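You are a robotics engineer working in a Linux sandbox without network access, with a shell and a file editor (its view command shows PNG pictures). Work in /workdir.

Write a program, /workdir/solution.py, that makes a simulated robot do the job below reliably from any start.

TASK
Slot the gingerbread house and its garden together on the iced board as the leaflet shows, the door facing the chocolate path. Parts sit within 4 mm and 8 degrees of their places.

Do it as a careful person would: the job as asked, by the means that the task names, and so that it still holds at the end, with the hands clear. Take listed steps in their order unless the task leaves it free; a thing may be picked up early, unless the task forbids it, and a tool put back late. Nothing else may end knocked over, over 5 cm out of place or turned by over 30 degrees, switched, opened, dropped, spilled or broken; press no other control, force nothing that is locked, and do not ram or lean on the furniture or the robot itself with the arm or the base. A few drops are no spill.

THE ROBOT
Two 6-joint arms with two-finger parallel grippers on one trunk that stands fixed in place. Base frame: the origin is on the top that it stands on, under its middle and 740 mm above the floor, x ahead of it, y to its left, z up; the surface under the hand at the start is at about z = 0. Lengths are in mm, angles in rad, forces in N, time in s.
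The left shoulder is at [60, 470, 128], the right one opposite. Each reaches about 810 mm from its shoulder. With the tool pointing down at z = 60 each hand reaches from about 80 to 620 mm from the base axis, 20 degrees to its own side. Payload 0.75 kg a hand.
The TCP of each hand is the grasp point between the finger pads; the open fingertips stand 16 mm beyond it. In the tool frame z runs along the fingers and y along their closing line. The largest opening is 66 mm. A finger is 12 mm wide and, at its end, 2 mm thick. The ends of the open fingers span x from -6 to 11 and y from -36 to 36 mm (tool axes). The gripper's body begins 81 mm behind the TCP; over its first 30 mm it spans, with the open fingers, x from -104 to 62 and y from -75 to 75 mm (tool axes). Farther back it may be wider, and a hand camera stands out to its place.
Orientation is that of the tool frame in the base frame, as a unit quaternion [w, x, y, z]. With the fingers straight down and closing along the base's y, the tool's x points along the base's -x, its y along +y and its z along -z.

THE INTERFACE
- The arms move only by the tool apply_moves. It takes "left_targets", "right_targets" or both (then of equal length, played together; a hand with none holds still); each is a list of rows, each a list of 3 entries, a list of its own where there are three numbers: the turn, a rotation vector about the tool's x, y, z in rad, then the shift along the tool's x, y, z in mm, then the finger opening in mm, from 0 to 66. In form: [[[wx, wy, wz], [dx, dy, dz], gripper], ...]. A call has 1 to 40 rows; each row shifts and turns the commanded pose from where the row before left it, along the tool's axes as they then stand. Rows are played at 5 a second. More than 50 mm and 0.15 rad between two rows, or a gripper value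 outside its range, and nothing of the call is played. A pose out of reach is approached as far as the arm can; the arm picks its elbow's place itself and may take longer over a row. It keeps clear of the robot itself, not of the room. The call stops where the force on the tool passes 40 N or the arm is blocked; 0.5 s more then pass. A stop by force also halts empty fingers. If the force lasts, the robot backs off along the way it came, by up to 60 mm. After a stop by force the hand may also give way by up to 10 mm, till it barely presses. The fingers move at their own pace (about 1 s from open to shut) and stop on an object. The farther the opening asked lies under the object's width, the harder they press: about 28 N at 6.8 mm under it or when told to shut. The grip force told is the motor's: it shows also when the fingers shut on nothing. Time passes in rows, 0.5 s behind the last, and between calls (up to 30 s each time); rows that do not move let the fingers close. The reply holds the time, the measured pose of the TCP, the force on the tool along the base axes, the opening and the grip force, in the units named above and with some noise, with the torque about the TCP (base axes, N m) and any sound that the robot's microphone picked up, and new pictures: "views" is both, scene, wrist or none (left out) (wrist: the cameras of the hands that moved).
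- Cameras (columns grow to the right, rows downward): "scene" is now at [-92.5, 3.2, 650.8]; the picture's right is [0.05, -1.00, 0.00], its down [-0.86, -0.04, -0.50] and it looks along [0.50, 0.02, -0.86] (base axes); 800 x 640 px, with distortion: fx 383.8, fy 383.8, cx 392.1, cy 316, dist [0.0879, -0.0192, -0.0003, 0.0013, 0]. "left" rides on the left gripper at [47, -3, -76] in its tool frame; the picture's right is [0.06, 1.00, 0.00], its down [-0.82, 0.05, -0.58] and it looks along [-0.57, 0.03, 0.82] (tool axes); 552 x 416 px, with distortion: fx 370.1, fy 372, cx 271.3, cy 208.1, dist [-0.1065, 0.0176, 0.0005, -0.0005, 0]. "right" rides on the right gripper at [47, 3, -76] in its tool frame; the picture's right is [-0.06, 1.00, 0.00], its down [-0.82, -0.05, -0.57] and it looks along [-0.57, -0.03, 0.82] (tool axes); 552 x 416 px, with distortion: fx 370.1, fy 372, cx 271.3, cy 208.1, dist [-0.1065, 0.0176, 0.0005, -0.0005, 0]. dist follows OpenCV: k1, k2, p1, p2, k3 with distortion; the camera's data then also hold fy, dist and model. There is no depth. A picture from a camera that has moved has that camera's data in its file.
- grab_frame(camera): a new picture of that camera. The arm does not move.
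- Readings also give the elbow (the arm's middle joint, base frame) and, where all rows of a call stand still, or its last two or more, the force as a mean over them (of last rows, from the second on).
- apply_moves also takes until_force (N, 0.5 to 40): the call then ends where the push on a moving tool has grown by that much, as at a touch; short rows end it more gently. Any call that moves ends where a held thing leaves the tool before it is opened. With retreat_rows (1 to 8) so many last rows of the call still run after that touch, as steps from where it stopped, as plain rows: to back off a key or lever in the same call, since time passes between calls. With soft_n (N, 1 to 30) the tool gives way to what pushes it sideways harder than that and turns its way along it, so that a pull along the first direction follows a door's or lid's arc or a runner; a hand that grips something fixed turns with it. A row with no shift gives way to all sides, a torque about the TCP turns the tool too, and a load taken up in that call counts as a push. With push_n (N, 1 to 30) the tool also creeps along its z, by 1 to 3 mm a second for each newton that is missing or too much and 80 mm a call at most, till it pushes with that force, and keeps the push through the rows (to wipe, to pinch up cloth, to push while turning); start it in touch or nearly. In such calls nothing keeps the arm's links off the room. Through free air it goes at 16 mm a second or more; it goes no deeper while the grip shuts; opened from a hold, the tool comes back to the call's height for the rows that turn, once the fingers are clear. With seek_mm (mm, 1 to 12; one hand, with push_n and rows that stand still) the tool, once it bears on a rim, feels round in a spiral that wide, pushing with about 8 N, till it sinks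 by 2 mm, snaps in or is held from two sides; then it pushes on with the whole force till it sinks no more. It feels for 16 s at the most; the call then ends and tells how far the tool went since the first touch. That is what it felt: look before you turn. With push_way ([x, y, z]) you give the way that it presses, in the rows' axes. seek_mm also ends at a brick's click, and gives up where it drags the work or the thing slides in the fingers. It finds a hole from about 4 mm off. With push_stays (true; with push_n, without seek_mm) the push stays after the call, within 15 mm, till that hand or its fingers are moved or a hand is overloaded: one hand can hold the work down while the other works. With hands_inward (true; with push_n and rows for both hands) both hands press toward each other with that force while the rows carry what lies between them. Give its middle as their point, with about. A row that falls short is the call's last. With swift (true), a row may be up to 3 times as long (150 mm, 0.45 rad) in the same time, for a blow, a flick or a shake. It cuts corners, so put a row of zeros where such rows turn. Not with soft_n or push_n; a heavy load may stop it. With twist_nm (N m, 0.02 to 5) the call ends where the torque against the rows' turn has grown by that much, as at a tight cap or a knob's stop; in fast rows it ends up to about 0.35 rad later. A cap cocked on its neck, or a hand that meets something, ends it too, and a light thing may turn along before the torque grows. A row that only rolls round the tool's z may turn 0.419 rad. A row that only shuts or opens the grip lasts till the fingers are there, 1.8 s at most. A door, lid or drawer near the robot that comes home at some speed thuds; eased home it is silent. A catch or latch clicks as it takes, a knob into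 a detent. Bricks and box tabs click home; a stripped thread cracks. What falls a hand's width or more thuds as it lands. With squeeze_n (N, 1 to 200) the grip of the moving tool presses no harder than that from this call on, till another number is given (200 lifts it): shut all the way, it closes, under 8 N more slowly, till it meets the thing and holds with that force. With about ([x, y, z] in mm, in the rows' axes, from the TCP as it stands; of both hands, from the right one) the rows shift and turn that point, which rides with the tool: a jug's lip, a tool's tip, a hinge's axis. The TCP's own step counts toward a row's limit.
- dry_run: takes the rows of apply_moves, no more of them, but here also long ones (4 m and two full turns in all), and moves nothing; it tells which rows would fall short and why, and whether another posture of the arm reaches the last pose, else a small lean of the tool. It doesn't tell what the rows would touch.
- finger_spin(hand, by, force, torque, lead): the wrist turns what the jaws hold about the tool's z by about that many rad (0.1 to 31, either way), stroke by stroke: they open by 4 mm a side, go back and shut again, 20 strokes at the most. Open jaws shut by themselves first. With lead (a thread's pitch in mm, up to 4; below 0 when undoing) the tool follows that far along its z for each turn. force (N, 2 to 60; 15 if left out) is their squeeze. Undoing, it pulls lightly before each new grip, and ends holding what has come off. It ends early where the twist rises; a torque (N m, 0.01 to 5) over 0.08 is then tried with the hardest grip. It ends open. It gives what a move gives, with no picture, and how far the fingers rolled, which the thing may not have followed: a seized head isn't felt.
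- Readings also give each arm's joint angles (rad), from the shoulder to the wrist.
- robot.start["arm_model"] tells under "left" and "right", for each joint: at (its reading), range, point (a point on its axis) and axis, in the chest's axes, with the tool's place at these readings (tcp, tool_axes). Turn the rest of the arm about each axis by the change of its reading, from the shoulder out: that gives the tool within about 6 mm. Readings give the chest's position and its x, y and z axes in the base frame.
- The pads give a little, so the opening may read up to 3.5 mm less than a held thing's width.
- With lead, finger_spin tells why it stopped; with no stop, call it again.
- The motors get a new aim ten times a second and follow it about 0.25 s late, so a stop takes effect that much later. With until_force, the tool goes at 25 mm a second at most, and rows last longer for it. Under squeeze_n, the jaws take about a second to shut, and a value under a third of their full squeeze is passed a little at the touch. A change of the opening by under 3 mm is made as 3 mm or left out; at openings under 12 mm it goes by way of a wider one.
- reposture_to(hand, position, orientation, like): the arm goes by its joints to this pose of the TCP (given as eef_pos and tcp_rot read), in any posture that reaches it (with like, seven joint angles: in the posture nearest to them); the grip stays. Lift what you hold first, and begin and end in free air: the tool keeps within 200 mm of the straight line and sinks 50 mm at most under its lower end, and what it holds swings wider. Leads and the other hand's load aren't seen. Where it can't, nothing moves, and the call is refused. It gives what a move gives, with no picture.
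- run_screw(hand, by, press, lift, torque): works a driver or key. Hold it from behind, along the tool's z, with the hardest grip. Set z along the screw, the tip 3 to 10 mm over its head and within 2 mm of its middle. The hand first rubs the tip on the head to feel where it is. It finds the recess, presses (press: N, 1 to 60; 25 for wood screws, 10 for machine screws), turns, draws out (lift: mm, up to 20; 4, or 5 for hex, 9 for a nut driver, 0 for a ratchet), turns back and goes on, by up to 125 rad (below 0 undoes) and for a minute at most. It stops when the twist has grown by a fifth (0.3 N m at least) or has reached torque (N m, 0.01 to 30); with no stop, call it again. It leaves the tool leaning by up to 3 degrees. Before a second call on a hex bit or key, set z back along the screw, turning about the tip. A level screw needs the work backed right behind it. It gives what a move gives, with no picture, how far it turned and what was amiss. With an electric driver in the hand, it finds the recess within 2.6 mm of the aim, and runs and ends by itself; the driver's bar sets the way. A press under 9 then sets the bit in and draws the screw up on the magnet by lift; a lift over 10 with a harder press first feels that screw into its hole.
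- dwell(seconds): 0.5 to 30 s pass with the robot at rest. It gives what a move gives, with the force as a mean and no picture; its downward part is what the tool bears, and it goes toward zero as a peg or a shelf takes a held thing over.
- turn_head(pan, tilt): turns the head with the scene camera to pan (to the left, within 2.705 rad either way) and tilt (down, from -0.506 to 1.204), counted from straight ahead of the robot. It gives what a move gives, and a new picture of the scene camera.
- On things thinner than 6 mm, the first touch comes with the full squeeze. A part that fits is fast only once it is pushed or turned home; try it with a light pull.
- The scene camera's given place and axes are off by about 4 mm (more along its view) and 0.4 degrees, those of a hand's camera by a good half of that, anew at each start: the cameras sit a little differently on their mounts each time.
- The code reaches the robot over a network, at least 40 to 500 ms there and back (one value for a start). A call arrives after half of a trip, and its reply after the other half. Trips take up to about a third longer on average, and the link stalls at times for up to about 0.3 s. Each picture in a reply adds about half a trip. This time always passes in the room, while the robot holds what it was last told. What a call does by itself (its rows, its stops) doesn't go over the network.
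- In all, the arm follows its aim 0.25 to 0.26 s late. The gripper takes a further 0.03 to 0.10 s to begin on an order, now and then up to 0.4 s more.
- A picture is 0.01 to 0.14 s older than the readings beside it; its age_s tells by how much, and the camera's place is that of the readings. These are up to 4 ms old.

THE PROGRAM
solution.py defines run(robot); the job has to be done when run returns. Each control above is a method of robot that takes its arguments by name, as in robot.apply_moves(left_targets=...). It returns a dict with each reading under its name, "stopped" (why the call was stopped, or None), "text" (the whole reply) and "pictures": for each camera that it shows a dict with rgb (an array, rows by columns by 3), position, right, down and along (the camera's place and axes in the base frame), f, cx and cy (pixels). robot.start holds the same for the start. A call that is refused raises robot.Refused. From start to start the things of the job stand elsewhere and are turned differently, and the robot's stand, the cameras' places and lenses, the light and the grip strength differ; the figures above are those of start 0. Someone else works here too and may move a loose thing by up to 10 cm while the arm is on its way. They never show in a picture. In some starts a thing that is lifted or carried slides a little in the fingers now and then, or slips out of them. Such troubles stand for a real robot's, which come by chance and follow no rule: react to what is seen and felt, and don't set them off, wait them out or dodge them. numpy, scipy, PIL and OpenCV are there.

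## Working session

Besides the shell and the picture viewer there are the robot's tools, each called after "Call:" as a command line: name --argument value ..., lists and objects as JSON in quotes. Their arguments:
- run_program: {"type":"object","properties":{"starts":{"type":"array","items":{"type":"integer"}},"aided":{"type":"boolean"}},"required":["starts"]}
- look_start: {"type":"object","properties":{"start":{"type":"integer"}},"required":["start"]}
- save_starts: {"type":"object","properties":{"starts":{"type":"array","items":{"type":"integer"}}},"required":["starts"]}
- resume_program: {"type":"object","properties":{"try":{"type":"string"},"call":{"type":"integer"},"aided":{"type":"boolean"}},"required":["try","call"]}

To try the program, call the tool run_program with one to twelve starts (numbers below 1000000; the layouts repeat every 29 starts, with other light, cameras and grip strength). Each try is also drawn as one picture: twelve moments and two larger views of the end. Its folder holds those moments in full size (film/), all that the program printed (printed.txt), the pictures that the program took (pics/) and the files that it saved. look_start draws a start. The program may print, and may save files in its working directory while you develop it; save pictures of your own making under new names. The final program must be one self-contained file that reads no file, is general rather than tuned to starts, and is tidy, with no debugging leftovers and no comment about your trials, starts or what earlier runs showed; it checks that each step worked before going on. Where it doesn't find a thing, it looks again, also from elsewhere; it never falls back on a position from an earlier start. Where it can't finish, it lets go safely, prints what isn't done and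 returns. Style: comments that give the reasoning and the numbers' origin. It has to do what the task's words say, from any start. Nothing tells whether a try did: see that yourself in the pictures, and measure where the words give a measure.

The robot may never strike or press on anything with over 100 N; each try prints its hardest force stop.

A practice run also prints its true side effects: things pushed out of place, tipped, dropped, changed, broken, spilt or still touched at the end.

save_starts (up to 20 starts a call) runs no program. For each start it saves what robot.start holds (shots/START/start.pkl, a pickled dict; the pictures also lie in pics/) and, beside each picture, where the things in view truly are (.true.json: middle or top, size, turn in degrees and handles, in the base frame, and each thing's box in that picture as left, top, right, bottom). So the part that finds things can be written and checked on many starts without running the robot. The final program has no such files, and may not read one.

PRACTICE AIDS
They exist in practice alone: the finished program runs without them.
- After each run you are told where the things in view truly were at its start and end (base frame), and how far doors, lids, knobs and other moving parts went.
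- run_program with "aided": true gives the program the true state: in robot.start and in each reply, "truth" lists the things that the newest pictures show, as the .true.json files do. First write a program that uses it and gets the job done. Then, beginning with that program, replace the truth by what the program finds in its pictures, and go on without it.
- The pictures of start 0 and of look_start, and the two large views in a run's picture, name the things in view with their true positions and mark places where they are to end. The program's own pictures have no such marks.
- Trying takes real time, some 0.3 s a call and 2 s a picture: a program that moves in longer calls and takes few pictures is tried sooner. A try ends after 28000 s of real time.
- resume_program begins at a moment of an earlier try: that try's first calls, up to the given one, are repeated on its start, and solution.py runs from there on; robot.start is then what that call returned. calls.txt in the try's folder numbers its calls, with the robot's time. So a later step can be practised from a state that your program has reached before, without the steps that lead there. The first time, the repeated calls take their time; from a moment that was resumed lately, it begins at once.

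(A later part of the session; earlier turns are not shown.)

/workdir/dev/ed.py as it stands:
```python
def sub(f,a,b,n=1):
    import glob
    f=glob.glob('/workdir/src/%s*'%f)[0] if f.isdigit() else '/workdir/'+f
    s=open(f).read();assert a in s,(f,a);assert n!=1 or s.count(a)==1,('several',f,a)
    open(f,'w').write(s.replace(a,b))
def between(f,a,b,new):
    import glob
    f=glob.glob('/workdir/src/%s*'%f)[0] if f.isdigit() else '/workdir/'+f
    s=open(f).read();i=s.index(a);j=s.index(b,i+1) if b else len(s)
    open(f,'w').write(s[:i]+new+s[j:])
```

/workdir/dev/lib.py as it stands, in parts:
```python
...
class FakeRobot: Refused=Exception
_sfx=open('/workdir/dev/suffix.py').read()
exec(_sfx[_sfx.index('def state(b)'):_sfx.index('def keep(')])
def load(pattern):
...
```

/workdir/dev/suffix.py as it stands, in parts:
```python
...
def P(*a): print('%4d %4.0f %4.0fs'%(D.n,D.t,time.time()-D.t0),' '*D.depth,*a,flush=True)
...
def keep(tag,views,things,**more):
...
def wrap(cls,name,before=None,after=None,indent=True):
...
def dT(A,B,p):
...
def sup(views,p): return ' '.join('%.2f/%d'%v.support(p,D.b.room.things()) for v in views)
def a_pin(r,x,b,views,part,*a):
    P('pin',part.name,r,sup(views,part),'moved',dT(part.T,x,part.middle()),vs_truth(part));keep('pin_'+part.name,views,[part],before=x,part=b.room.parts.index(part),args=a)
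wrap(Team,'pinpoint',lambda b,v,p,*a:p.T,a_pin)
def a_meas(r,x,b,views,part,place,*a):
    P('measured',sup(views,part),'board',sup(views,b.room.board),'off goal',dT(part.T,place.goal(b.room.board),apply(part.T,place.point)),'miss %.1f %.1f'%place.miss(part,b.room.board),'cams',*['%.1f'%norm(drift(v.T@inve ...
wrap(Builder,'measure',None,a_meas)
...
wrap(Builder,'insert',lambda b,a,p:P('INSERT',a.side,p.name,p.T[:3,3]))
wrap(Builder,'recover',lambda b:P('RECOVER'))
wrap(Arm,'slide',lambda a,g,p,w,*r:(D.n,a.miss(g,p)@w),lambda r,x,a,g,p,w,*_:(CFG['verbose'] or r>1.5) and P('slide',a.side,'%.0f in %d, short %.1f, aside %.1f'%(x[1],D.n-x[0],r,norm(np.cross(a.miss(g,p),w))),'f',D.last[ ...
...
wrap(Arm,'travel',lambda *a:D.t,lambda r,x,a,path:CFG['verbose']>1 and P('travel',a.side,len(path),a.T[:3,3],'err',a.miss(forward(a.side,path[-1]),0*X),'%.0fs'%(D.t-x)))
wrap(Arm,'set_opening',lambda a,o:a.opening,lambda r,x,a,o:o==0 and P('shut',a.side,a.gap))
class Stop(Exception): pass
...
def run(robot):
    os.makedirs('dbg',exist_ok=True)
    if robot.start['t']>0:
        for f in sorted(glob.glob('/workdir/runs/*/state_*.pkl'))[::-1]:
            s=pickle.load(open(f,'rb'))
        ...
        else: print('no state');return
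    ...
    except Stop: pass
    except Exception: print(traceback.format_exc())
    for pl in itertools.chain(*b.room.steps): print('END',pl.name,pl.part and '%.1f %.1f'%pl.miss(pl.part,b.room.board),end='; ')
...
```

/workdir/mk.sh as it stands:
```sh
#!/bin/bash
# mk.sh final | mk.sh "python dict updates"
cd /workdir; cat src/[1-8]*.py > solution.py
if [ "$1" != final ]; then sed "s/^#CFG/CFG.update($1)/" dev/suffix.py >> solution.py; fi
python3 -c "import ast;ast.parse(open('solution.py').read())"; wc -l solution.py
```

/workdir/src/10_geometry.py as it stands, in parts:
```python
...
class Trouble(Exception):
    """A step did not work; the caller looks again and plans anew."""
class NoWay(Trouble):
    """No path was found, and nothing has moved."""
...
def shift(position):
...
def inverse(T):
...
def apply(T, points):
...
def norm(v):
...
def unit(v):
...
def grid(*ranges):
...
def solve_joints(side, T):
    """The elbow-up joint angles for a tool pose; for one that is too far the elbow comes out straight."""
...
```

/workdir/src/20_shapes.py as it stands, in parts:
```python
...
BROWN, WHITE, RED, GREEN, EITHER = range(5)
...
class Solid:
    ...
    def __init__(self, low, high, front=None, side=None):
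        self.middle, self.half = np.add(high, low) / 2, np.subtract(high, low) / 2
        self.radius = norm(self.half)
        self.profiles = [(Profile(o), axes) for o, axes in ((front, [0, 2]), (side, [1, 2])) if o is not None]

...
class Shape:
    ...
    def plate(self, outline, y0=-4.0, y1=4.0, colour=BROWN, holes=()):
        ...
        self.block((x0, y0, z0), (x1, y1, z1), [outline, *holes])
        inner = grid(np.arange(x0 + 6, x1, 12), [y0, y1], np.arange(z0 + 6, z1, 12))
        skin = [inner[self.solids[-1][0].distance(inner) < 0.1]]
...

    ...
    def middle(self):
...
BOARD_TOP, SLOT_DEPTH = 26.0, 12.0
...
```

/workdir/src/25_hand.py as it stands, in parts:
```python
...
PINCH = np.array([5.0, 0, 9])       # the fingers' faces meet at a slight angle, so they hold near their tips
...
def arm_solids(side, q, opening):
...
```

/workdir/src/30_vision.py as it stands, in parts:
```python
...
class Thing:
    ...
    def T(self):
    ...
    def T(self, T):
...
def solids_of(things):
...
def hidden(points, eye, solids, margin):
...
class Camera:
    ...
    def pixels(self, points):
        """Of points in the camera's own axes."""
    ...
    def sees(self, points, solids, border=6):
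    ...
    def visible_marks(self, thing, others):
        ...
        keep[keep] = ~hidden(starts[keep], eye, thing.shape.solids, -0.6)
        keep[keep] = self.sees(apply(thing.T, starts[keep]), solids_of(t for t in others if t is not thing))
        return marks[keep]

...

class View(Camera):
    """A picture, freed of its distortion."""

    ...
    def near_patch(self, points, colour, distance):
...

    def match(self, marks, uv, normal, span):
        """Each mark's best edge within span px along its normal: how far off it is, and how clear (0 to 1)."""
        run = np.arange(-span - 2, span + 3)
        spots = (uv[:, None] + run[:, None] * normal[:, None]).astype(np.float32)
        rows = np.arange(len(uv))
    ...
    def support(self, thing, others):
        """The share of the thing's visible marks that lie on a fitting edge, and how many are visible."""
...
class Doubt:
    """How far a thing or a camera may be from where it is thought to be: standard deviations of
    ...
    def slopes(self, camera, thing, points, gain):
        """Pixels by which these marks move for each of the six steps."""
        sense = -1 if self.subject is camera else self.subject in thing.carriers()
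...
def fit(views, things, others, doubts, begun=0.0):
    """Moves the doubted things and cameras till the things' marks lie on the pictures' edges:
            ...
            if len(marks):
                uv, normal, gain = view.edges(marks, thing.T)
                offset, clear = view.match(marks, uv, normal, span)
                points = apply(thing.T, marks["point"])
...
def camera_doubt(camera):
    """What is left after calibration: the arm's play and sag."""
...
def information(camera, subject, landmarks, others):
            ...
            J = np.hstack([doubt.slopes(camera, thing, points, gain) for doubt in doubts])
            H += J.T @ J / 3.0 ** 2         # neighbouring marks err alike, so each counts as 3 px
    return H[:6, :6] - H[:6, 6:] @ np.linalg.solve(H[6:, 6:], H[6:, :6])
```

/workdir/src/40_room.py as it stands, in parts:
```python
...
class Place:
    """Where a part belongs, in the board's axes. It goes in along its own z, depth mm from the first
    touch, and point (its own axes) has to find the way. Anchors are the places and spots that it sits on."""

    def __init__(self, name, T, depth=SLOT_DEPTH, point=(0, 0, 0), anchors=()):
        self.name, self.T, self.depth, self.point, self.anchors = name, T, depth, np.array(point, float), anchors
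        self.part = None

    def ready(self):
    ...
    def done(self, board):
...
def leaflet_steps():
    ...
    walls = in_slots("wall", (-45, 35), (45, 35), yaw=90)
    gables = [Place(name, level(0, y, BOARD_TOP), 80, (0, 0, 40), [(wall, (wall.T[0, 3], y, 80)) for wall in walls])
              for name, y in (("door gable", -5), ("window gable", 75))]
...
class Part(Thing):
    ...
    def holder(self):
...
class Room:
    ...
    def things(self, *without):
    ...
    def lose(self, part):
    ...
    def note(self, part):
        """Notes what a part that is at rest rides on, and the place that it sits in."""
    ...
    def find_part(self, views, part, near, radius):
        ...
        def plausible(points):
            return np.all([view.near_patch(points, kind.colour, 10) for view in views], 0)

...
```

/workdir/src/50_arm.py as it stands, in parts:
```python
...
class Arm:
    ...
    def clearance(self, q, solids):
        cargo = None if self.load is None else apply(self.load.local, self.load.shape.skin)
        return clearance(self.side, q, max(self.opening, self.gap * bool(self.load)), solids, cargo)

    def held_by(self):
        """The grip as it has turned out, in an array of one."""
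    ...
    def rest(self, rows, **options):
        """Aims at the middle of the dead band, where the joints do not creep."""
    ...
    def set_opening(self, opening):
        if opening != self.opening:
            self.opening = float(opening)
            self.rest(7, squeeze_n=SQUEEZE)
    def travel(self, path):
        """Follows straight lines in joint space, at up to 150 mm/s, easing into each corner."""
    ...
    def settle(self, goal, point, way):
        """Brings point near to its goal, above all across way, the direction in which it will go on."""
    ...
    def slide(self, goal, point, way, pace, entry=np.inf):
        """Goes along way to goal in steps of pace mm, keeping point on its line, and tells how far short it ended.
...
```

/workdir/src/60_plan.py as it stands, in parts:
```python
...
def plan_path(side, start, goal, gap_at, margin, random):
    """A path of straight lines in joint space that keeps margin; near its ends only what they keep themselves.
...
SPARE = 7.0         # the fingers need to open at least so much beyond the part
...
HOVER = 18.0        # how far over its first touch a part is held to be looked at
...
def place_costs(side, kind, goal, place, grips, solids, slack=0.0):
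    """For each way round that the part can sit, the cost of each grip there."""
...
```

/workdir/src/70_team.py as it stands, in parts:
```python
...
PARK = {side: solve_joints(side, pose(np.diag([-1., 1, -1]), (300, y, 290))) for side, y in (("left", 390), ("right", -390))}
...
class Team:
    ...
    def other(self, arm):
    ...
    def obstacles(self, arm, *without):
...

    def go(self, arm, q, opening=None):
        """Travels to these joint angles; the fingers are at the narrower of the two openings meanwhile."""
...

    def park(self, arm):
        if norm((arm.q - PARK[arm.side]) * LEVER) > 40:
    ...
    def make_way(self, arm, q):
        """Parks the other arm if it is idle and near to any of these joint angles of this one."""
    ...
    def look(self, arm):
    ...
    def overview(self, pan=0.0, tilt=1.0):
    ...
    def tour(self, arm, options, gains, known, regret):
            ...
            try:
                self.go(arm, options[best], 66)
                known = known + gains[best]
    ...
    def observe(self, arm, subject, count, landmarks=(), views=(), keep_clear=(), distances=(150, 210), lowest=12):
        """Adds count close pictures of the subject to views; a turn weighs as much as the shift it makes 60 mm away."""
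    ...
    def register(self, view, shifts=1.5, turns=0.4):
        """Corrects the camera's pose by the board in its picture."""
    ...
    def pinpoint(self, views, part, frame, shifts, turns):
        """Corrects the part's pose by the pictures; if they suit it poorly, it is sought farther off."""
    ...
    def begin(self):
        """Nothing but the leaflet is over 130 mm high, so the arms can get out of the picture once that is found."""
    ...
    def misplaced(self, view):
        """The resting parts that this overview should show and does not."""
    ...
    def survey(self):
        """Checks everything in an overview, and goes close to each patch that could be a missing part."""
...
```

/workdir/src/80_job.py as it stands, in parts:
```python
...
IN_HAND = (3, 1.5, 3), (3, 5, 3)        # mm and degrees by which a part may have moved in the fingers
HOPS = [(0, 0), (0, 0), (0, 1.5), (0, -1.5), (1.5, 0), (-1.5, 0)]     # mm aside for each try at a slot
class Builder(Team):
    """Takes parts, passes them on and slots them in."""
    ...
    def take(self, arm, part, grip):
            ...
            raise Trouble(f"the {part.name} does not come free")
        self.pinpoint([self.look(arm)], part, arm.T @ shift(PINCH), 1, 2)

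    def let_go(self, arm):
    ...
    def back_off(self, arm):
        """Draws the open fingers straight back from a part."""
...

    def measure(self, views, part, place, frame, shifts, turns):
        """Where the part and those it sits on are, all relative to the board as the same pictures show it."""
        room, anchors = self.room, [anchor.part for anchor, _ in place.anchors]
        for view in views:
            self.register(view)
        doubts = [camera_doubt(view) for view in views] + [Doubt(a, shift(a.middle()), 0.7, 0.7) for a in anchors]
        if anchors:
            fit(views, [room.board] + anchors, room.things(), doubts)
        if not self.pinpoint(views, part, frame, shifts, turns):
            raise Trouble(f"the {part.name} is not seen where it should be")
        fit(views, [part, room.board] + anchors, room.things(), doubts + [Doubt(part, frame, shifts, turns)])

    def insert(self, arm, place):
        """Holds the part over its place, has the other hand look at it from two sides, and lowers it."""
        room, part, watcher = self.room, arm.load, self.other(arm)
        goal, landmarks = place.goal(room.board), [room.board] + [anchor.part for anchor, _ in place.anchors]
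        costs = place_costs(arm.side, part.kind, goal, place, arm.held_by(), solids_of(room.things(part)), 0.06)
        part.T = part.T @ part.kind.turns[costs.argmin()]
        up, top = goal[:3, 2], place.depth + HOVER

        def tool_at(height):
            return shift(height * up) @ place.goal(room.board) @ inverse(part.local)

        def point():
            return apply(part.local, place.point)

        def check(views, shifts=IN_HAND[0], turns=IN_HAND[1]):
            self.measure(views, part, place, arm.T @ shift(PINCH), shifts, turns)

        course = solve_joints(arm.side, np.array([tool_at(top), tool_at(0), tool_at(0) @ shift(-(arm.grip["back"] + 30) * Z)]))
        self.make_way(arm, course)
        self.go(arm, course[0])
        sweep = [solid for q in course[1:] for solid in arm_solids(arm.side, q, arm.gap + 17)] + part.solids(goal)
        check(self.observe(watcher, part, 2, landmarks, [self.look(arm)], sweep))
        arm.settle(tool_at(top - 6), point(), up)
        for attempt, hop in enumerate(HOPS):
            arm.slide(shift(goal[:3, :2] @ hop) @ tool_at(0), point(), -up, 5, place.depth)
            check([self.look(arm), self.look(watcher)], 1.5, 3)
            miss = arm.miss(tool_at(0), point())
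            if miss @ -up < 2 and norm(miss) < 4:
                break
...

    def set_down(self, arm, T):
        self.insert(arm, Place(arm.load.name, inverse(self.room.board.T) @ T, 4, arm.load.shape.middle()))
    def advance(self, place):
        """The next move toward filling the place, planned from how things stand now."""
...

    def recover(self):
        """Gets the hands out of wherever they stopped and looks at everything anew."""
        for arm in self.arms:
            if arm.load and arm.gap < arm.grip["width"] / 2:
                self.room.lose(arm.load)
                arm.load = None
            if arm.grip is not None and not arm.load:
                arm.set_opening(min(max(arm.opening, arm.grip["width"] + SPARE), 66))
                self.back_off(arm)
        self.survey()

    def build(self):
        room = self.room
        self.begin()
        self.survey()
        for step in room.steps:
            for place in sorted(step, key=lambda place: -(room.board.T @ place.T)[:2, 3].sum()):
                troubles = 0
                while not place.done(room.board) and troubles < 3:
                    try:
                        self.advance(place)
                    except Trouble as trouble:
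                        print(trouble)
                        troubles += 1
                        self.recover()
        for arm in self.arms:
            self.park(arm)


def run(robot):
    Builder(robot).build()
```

View /workdir/tmp/m.png

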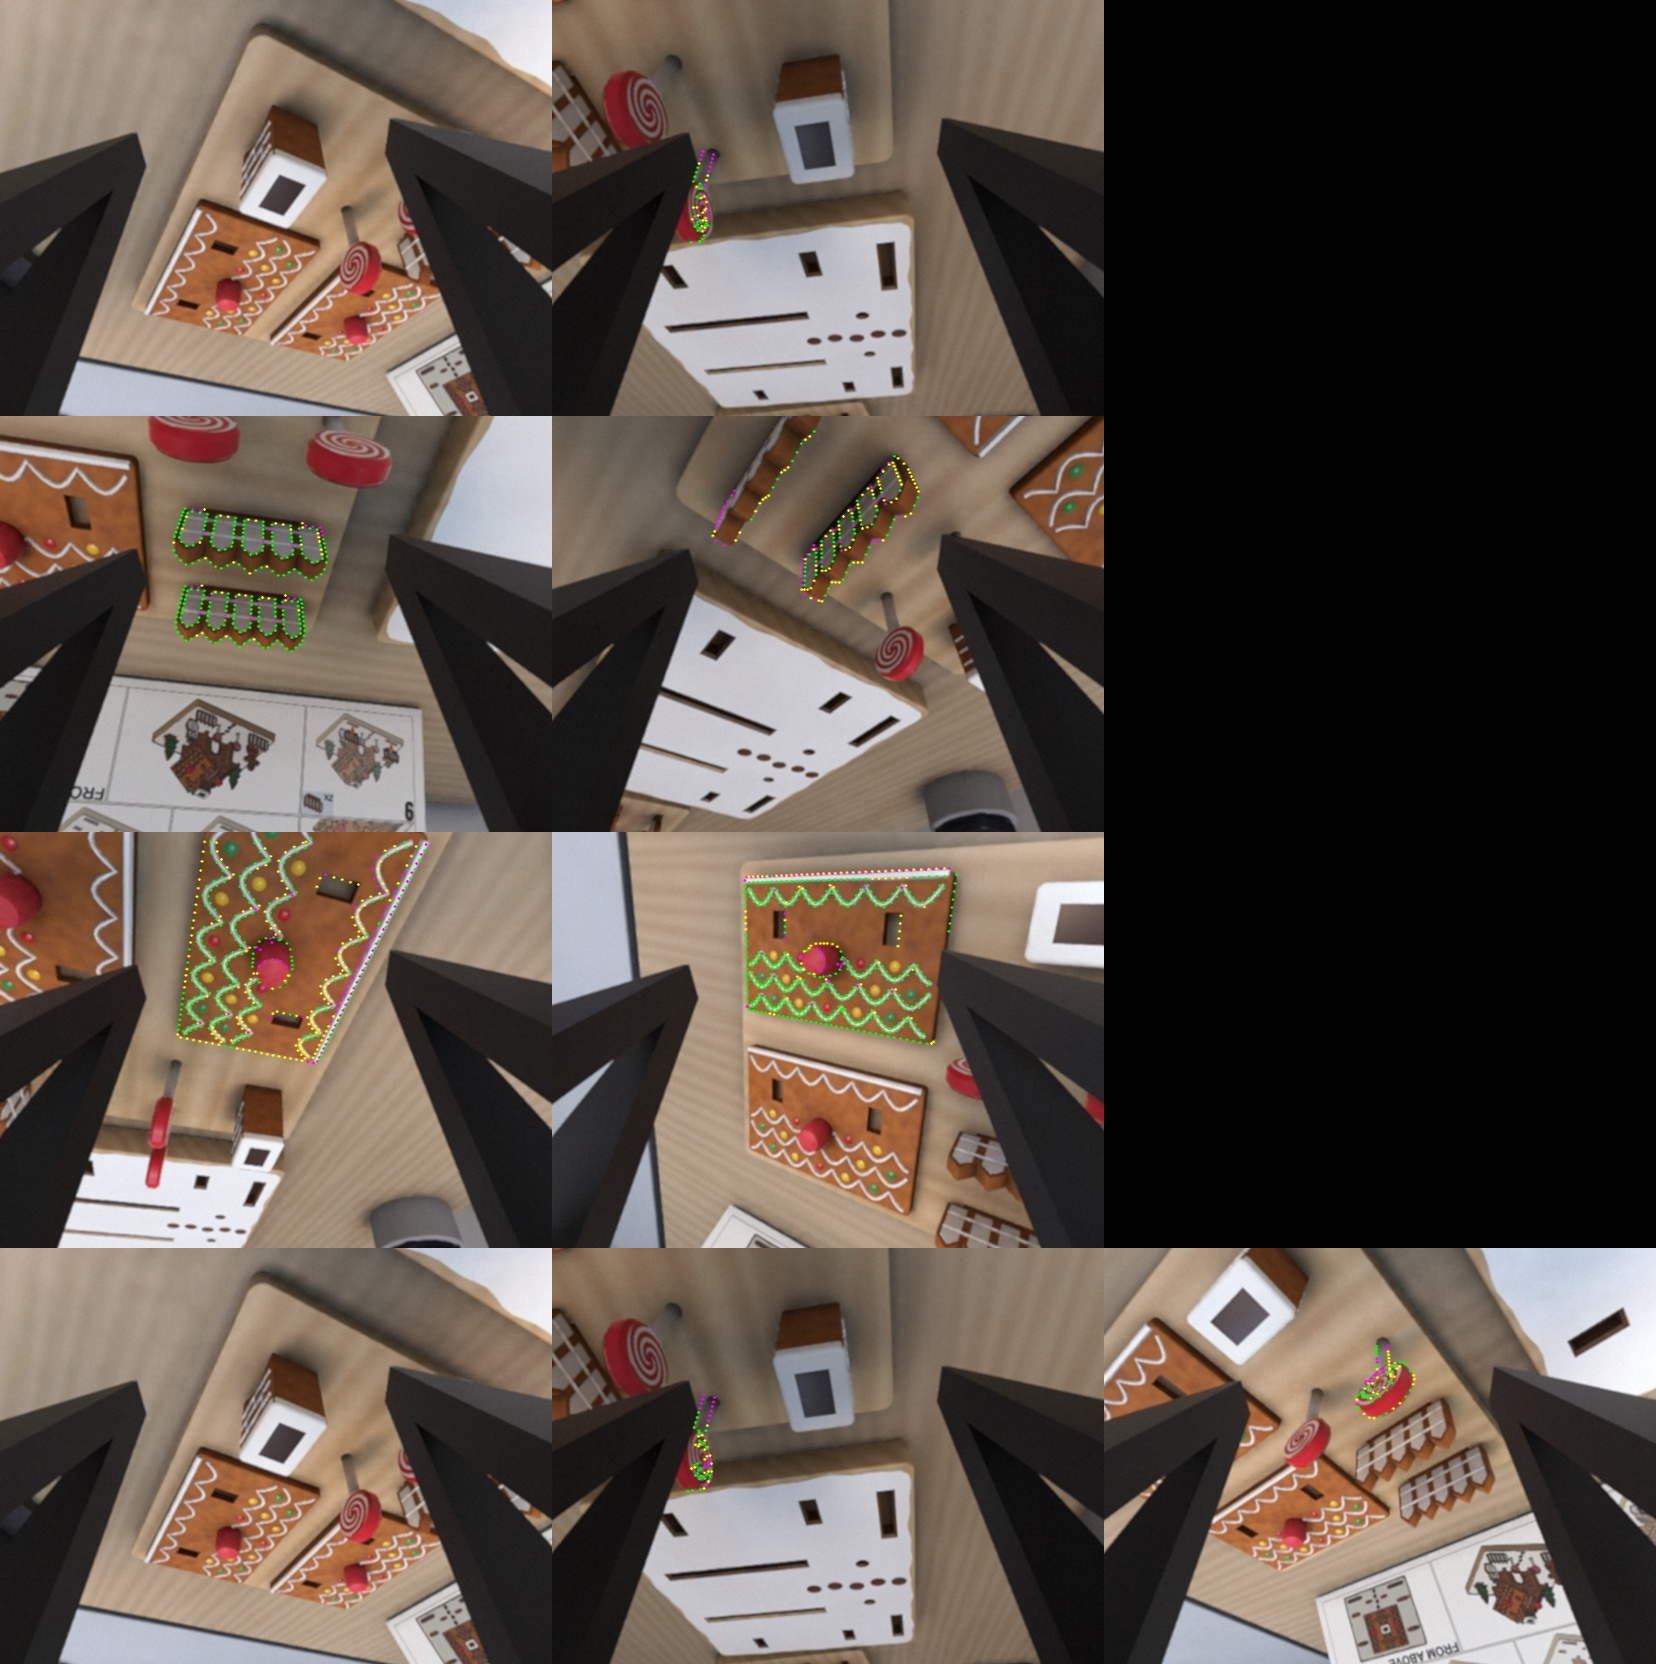

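```bash
cd /workdir && cat > tmp/e.py <<'EOF'
from ed import *
# ---------------- shapes / vision
sub('20',"        self.radius = norm(self.half)\n","        self.radius, self.colour = norm(self.half), None\n")
sub('20',"        inner = grid(np.arange(x0 + 6, x1, 12)","        self.solids[-1][0].colour = colour\n        inner = grid(np.arange(x0 + 6, x1, 12)")
between('30',"        keep[keep] = self.sees(apply(thing.T, starts[keep])","class View(Camera):",'''        solids = solids_of(other for other in others if other is not thing)
        keep[keep] = self.sees(apply(thing.T, starts[keep]), solids)
        # Biscuit in front of biscuit has no outline.
        brown = keep & (marks["colour"] == BROWN)
        beside = marks["point"][brown] + 1.5 * unit(np.cross(marks["along"], rays)[brown])
        biscuit = [(solid, T) for solid, T in solids + thing.solids() if solid.colour == BROWN]
        keep[brown] = ~hidden(apply(thing.T, beside + 150 * unit(beside - eye)), self.T[:3, 3], biscuit, 0)
        return marks[keep]

    def edges(self, marks, T):
        """For marks on a thing at T: their pixels, a stride outward across each edge, and strides per mm of shift.
        A stride is a pixel, or more from close by, since the shapes are true to about 0.3 mm only."""
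        local = inverse(self.T) @ T
        points = apply(local, marks["point"])
        uv, scale = self.pixels(points), self.focal / points[:, 2:]
        way = unit(self.pixels(points + 0.1 * marks["along"] @ local[:3, :3].T) - uv)
        normal, stride = way[:, ::-1] * (-1, 1), np.hypot(1, 0.3 * scale[:, :1])
        gain = normal * scale / stride
        gain = np.column_stack([gain, -(gain * points[:, :2]).sum(1) / points[:, 2]])
        return uv + normal * marks["radius"][:, None] * scale, normal * stride, gain @ self.T[:3, :3].T


''')
sub('30','''    def match(self, marks, uv, normal, span):
        """Each mark's best edge within span px along its normal: how far off it is, and how clear (0 to 1)."""''','''    def match(self, marks, uv, stride, span):
        """Each mark's best edge within span strides: how far off it is, and how clear (0 to 1)."""''')
sub('30',"run[:, None] * normal[:, None]","run[:, None] * stride[:, None]")
sub('30',"""                uv, normal, gain = view.edges(marks, thing.T)
                offset, clear = view.match(marks, uv, normal, span)""","""                uv, stride, gain = view.edges(marks, thing.T)
                offset, clear = view.match(marks, uv, stride, span)""")
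sub('30','"""Pixels by which these marks','"""Strides by which these marks')
sub('30',"so each counts as 3 px","so each counts as 3 strides")
sub('40',"return np.all([view.near_patch(points, kind.colour, 10) for view in views], 0)","return np.all([view.near_patch(points, kind.colour, 10 if kind.can_lie else 22) for view in views], 0)")
# ---------------- team
between('70',"    def go(self, arm, q, opening=None):","    def park(",'''    def go(self, arm, q, opening=None, insist=True):
        """Travels to these joint angles; the fingers are at the narrower of the two openings meanwhile.
        Where it has to insist, a third of the usual margin will do."""
        opening = arm.opening if opening is None else opening
        arm.set_opening(min(opening, arm.opening))
        if q is not PARK[arm.side]:
            self.make_way(arm, np.linspace(arm.q, q, 12))
        solids = self.obstacles(arm)
        for share in (1, 0.6, 0.33) if insist else (1,):
            path = plan_path(arm.side, arm.q, q, lambda at: arm.clearance(at, solids), share * arm.margin, self.random)
            if path is not None:
                arm.travel(path)
                return arm.set_opening(opening)
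        raise NoWay(f"the {arm.side} arm finds no clear way")

''')
sub('70',"self.go(arm, options[best], 66)","self.go(arm, options[best], arm.opening if arm.load else 66, insist=False)")
sub('50',"        if opening != self.opening:\n","        if abs(opening - self.opening) > 0.1:\n")
sub('50',"        return clearance(self.side, q, max(self.opening, self.gap * bool(self.load)), solids, cargo)","        return clearance(self.side, q, self.gap + 2 if self.load else self.opening, solids, cargo)")
# ---------------- job
sub('80',"""        self.pinpoint([self.look(arm)], part, arm.T @ shift(PINCH), 1, 2)
""","")
between('80',"    def measure(self","    def set_down(",'''    def measure(self, views, part, place, frame, shifts, turns):
        """Finds the part and those it sits on, all relative to the board as the same pictures show it."""
        room, anchors = self.room, [anchor.part for anchor, _ in place.anchors]
        for view in views:
            self.register(view)
        doubts = [camera_doubt(view) for view in views] + [Doubt(a, shift(a.middle()), 0.7, 0.7) for a in anchors]
        if anchors:
            fit(views, [room.board] + anchors, room.things(), doubts)
        seen = self.pinpoint(views, part, frame, shifts, turns)
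        if seen:
            fit(views, [part, room.board] + anchors, room.things(), doubts + [Doubt(part, frame, shifts, turns)])
        return seen

    def watch(self, arm, part, place, count, keep_clear, shifts, turns):
        """Measures a part at its place by this hand's picture and count of the other hand's, or more if need be."""
        landmarks = [self.room.board] + [anchor.part for anchor, _ in place.anchors]
        frame = arm.T @ shift(PINCH) if arm.load else shift(part.middle())
        views = [self.look(arm)]
        for more in (count, 1, 1):
            views = self.observe(self.other(arm), part, more, landmarks, views, keep_clear)
            if self.measure(views, part, place, frame, shifts, turns):
                return
        raise Trouble(f"the {part.name} is not seen where it should be")

    def insert(self, arm, place):
        """Holds the part over its place, has the other hand look at it from two sides, and lowers it."""
        room, part = self.room, arm.load
        goal = place.goal(room.board)
        costs = place_costs(arm.side, part.kind, goal, place, arm.held_by(), solids_of(room.things(part)), 0.06)
        part.T = part.T @ part.kind.turns[costs.argmin()]
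        up, top = goal[:3, 2], place.depth + HOVER

        def tool_at(height):
            return shift(height * up) @ place.goal(room.board) @ inverse(part.local)

        def point():
            return apply(part.local, place.point)

        def rise_to(height):
            arm.slide(shift((height + arm.miss(tool_at(0), point()) @ up) * up) @ arm.T, point(), up, 7)

        course = solve_joints(arm.side, np.array([tool_at(top), tool_at(0), tool_at(0) @ shift(-(arm.grip["back"] + 30) * Z)]))
        self.make_way(arm, course)
        self.go(arm, course[0])
        sweep = [solid for q in course[1:] for solid in arm_solids(arm.side, q, arm.gap + 17)] + part.solids(goal)
        self.watch(arm, part, place, 2, sweep, *IN_HAND)
        arm.settle(tool_at(top - 6), point(), up)
        try:
            for attempt, hop in enumerate(HOPS):
                arm.slide(shift(goal[:3, :2] @ hop) @ tool_at(0), point(), -up, 5, place.entry)
                self.watch(arm, part, place, 1, sweep, 1.5, 3)
                miss = arm.miss(tool_at(0), point())
                if miss @ -up < 2 and norm(miss) < 4:
                    break
                # Once it has entered, it may only have slid in the fingers.
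                if attempt or miss @ -up > place.entry - 4:
                    rise_to(place.entry + 8)
                    self.watch(arm, part, place, 2, sweep, 1.5, 3)
            else:
                raise Trouble(f"the {part.name} does not go in")
        except Trouble:
            rise_to(top)
            raise
        self.let_go(arm)
        if not self.measure([self.look(arm), self.look(self.other(arm))], part, place, shift(part.middle()), 1.5, 2):
            room.lose(part)
            raise Trouble(f"the {part.name} did not stay where it was put")
        room.note(part)

''')
between('80',"    def recover(self):",None,'''    def recover(self):
        """Gets the hands out of wherever they stopped and looks at everything anew."""
        for arm in self.arms:
            if arm.load:
                arm.rest(5)
                if arm.gap < arm.grip["width"] / 2:
                    self.room.lose(arm.load)
                    arm.load = None
            if arm.grip is not None and not arm.load:
                arm.set_opening(min(max(arm.opening, arm.grip["width"] + SPARE), 66))
                self.back_off(arm)
        self.survey()

    def fill(self, place):
        """Works at one place till it is done, or till it has gone wrong four times."""
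        troubles, upset = 0, False
        for _ in range(16):
            try:
                if upset or self.misplaced(self.overview()):
                    self.recover()
                upset = False
                if place.done(self.room.board) or not place.ready() or troubles == 4:
                    break
                self.advance(place)
                if place.done(self.room.board):
                    break
            except Trouble as trouble:
                print(f"Trying again: {trouble}.")
                troubles, upset = troubles + 1, True

    def build(self):
        room = self.room
        self.begin()
        self.survey()
        for step in room.steps:
            for place in sorted(step, key=lambda place: -(room.board.T @ place.T)[:2, 3].sum()):
                if not place.done(room.board):
                    self.fill(place)
        for arm in self.arms:
            self.park(arm)


def run(robot):
    Builder(robot).build()
''')
sub('40','''    """Where a part belongs, in the board's axes. It goes in along its own z, depth mm from the first
    touch, and point (its own axes) has to find the way. Anchors are the places and spots that it sits on."""

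    def __init__(self, name, T, depth=SLOT_DEPTH, point=(0, 0, 0), anchors=()):
        self.name, self.T, self.depth, self.point, self.anchors = name, T, depth, np.array(point, float), anchors
        self.part = None
''','''    """Where a part belongs, in the board's axes. It goes in along its own z, from depth mm up; entry mm
    before the end, point (its own axes) has to find the way. Anchors are the places and spots that it sits on."""

    def __init__(self, name, T, depth=SLOT_DEPTH, point=(0, 0, 0), anchors=(), entry=None):
        self.name, self.T, self.point, self.anchors = name, T, np.array(point, float), anchors
        self.depth, self.entry, self.part = depth, entry or depth, None
''')
sub('40',"(0, 0, 40), [(wall, (wall.T[0, 3], y, 80)) for wall in walls])","(0, 0, 40), [(wall, (wall.T[0, 3], y, 80)) for wall in walls], 42)")
sub('dev/suffix.py',"lambda r,x,a,o:o==0 and P('shut'","lambda r,x,a,o:o==0 and x and P('shut'")
sub('dev/suffix.py',"    P('measured',sup","    r and P('measured',sup")
sub('dev/suffix.py',"    P('pin',part.name,r,sup(views,part),'moved'","    P('pin',part.name,r,'' if r and sys._getframe(2).f_code.co_name=='measure' else sup(views,part),'moved'")
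sub('dev/suffix.py',"except Exception: print(traceback.format_exc())","except Exception: print('\\n'.join(l for l in traceback.format_exc().split('\\n') if '~' not in l and 'in g' not in l and 'r=f' not in l))")
sub('dev/suffix.py',"wrap(Builder,'recover',","wrap(Team,'misplaced',None,lambda r,x,b,v:(P('overview',*['%s %.2f/%d'%(p.name[:3],*s) for p in b.room.parts if p.known and not p.holder() for s in [v.support(p,b.room.things())] if s[1]>20 and s[0]<.4]),r and keep('over',[v],r)))\nwrap(Builder,'recover',")
EOF
./py tmp/e.py; cat > dev/r1.py <<'EOF'
from lib import *
# replay pins of a run with the present code
for f in sorted(glob.glob('runs/%s*/dbg/*pin*.pkl'%sys.argv[1])):
    n=f.split('/')[-1][:4]
    if len(sys.argv)>2 and not int(sys.argv[2])<=int(n)<=int(sys.argv[3]): continue
    b,vs,d=load(f[5:-4]);p=b.room.parts[d['part']];T=p.T;p.T=d['before'];t=time.time();ok=b.pinpoint(vs,p,*d['args'])
    print(n,p.name,ok,' '.join('%.2f/%d'%v.support(p,b.room.things()) for v in vs),'vs old',dT(p.T,T,p.middle()),'%.1fs'%(time.time()-t))
EOF
./py dev/r1.py 022 | sed 's/  */ /g'
```

```text
0078 wall True 0.92/55 vs old [ 0. -0.03 -0.03] [-0.3 -0.04 -0.01] 0.1s
0099 wall True 0.86/10 vs old [-0.08 -0.14 -0.25] [-0.19 -0.16 0.65] 0.1s
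0105 wall True 0.72/10 0.76/198 0.75/151 vs old [ 0.13 0.09 -0.07] [0.17 0.09 0.08] 0.2s
0115 wall True 0.89/6 0.84/105 vs old [ 0.28 0.3 -0.19] [ 0.33 0.02 -0.18] 0.1s
0128 wall True 0.81/59 0.89/143 vs old [ 0.01 0.02 -0.01] [-0. 0.03 0.01] 0.1s
0130 wall True 0.94/54 vs old [-0. 0.11 0.13] [-0.15 -0.02 -0. ] 0.1s
0151 wall True 0.95/10 vs old [-0.25 2.29 2.31] [0.78 0.19 0.73] 0.1s
0158 wall True 0.51/15 0.85/208 0.88/130 vs old [ 0.12 -0.46 0.09] [ 0.59 0.02 -0.13] 0.2s
0171 wall True 0.84/10 0.88/107 vs old [-0.09 0.31 -0.24] [-0.11 0.29 -0.99] 0.1s
0182 wall True 0.87/56 0.83/120 vs old [ 0.08 -0.01 -0.01] [-0.01 0.04 -0.03] 0.1s
0184 window gable True 0.91/41 vs old [0.03 0.18 0.08] [-0.27 -0.1 -0.08] 0.1s
0206 window gable True 0.92/29 vs old [-0.05 0.24 1.15] [-0.47 -0.26 -0.2 ] 0.1s
0212 window gable True 0.83/25 0.80/165 0.76/169 vs old [ 0.01 0.03 -0.01] [-0.15 0.06 -0. ] 0.2s
0237 window gable True 0.81/10 0.69/42 vs old [ 0.3 -1.31 1.21] [-0.26 0.68 1.33] 0.2s
0248 window gable True 0.76/12 0.83/103 vs old [-0.4 0.41 -0.3 ] [ 0.17 0.45 -0.17] 0.1s
0250 door gable True 0.95/36 vs old [-0.03 -0.09 0.08] [ 0.13 0.06 -0.05] 0.1s
0271 door gable True 0.81/32 vs old [ 0.57 -5.61 2.84] [ 0.12 0.14 -0.21] 0.1s
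0277 door gable True 0.49/13 0.70/178 0.72/97 vs old [-0.01 0.05 0.05] [-0.1 0.02 0.01] 0.2s
0302 door gable True 0.87/12 0.67/11 vs old [ 0.91 -0.42 0.32] [-0.36 -0.49 0.33] 0.1s
```

```bash
cd /workdir && ./mk.sh "verbose=0,stop_after=9"; ls runs/022_start21/state*; sed -n '247,250p' runs/022_start21/calls.txt | cut -c1-150
```

```text
2169 solution.py
runs/022_start21/state_0075.pkl
runs/022_start21/state_0099.pkl
runs/022_start21/state_0128.pkl
runs/022_start21/state_0151.pkl
runs/022_start21/state_0182.pkl
runs/022_start21/state_0206.pkl
runs/022_start21/state_0248.pkl
runs/022_start21/state_0271.pkl
247 470.5 s apply_moves
248 471.4 s apply_moves
249 479.5 s apply_moves
250 480.3 s apply_moves
```

Call:
resume_program --try "runs/022_start21" --call 248 --aided true

```text
start 21: the program ran to its end; ended at 1957 s after 600 calls; force stops 0; side effects: gb tree broken; bit~0/0 is still touched; picture: runs/023_start21/film.png
truly, at the start (base frame, mm): iced house board middle [314.0, 43.0, 13.0], turned -89.0 degrees; gingerbread side wall middle [320.0, 396.0, 54.0], turned -84.0 degrees; door gable middle [370.0, 402.0, 67.0], turned -84.0 degrees; gingerbread roof panel middle [265.0, -325.0, 32.0], turned 0.0 degrees; biscuit tree middle [433.0, 288.0, 56.0], turned -84.0 degrees; biscuit fence middle [415.0, -197.0, 33.0], turned -90.0 degrees; lollipop middle [310.0, -169.0, 45.0], turned -90.0 degrees; gingerbread side wall middle [270.0, 391.0, 54.0], turned -84.0 degrees; window gable middle [419.0, 408.0, 67.0], turned -84.0 degrees; gingerbread roof panel middle [385.0, -325.0, 32.0], turned 0.0 degrees; biscuit tree middle [383.0, 283.0, 56.0], turned -84.0 degrees; biscuit fence middle [365.0, -197.0, 33.0], turned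 -90.0 degrees; lollipop middle [310.0, -222.0, 45.0], turned -90.0 degrees; gingerbread chimney middle [245.0, -195.0, 41.0], turned -90.0 degrees; gingerbread man middle [333.0, 277.0, 54.0], turned -84.0 degrees; biscuit snowman middle [284.0, 272.0, 54.0], turned -84.0 degrees
truly, at the end (base frame, mm): iced house board middle [314.0, 43.0, 13.0], turned -89.0 degrees; gingerbread side wall middle [350.0, -2.0, 60.0], turned -179.0 degrees; door gable middle [310.0, 43.0, 85.0], turned 91.0 degrees; gingerbread roof panel middle [350.0, 90.0, 127.0], turned 90.0 degrees; biscuit tree middle [372.0, 160.0, 62.0], turned -89.0 degrees; biscuit fence middle [415.0, -197.0, 33.0], turned -90.0 degrees; lollipop middle [310.0, -169.0, 45.0], turned -90.0 degrees; gingerbread side wall middle [349.0, 88.0, 60.0], turned -179.0 degrees; window gable middle [390.0, 44.0, 85.0], turned -89.0 degrees; gingerbread roof panel middle [351.0, -3.0, 127.0], turned -90.0 degrees; biscuit tree middle [-14613.0, 9068.0, -60736.0], turned -60.0 degrees; biscuit fence middle [365.0, -197.0, 33.0], turned -90.0 degrees; lollipop middle [310.0, -222.0, 45.0], turned -90.0 degrees; gingerbread chimney middle [245.0, -195.0, 41.0], turned -90.0 degrees; gingerbread man middle [333.0, 277.0, 54.0], turned -84.0 degrees; biscuit snowman middle [284.0, 272.0, 54.0], turned -84.0 degrees
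```

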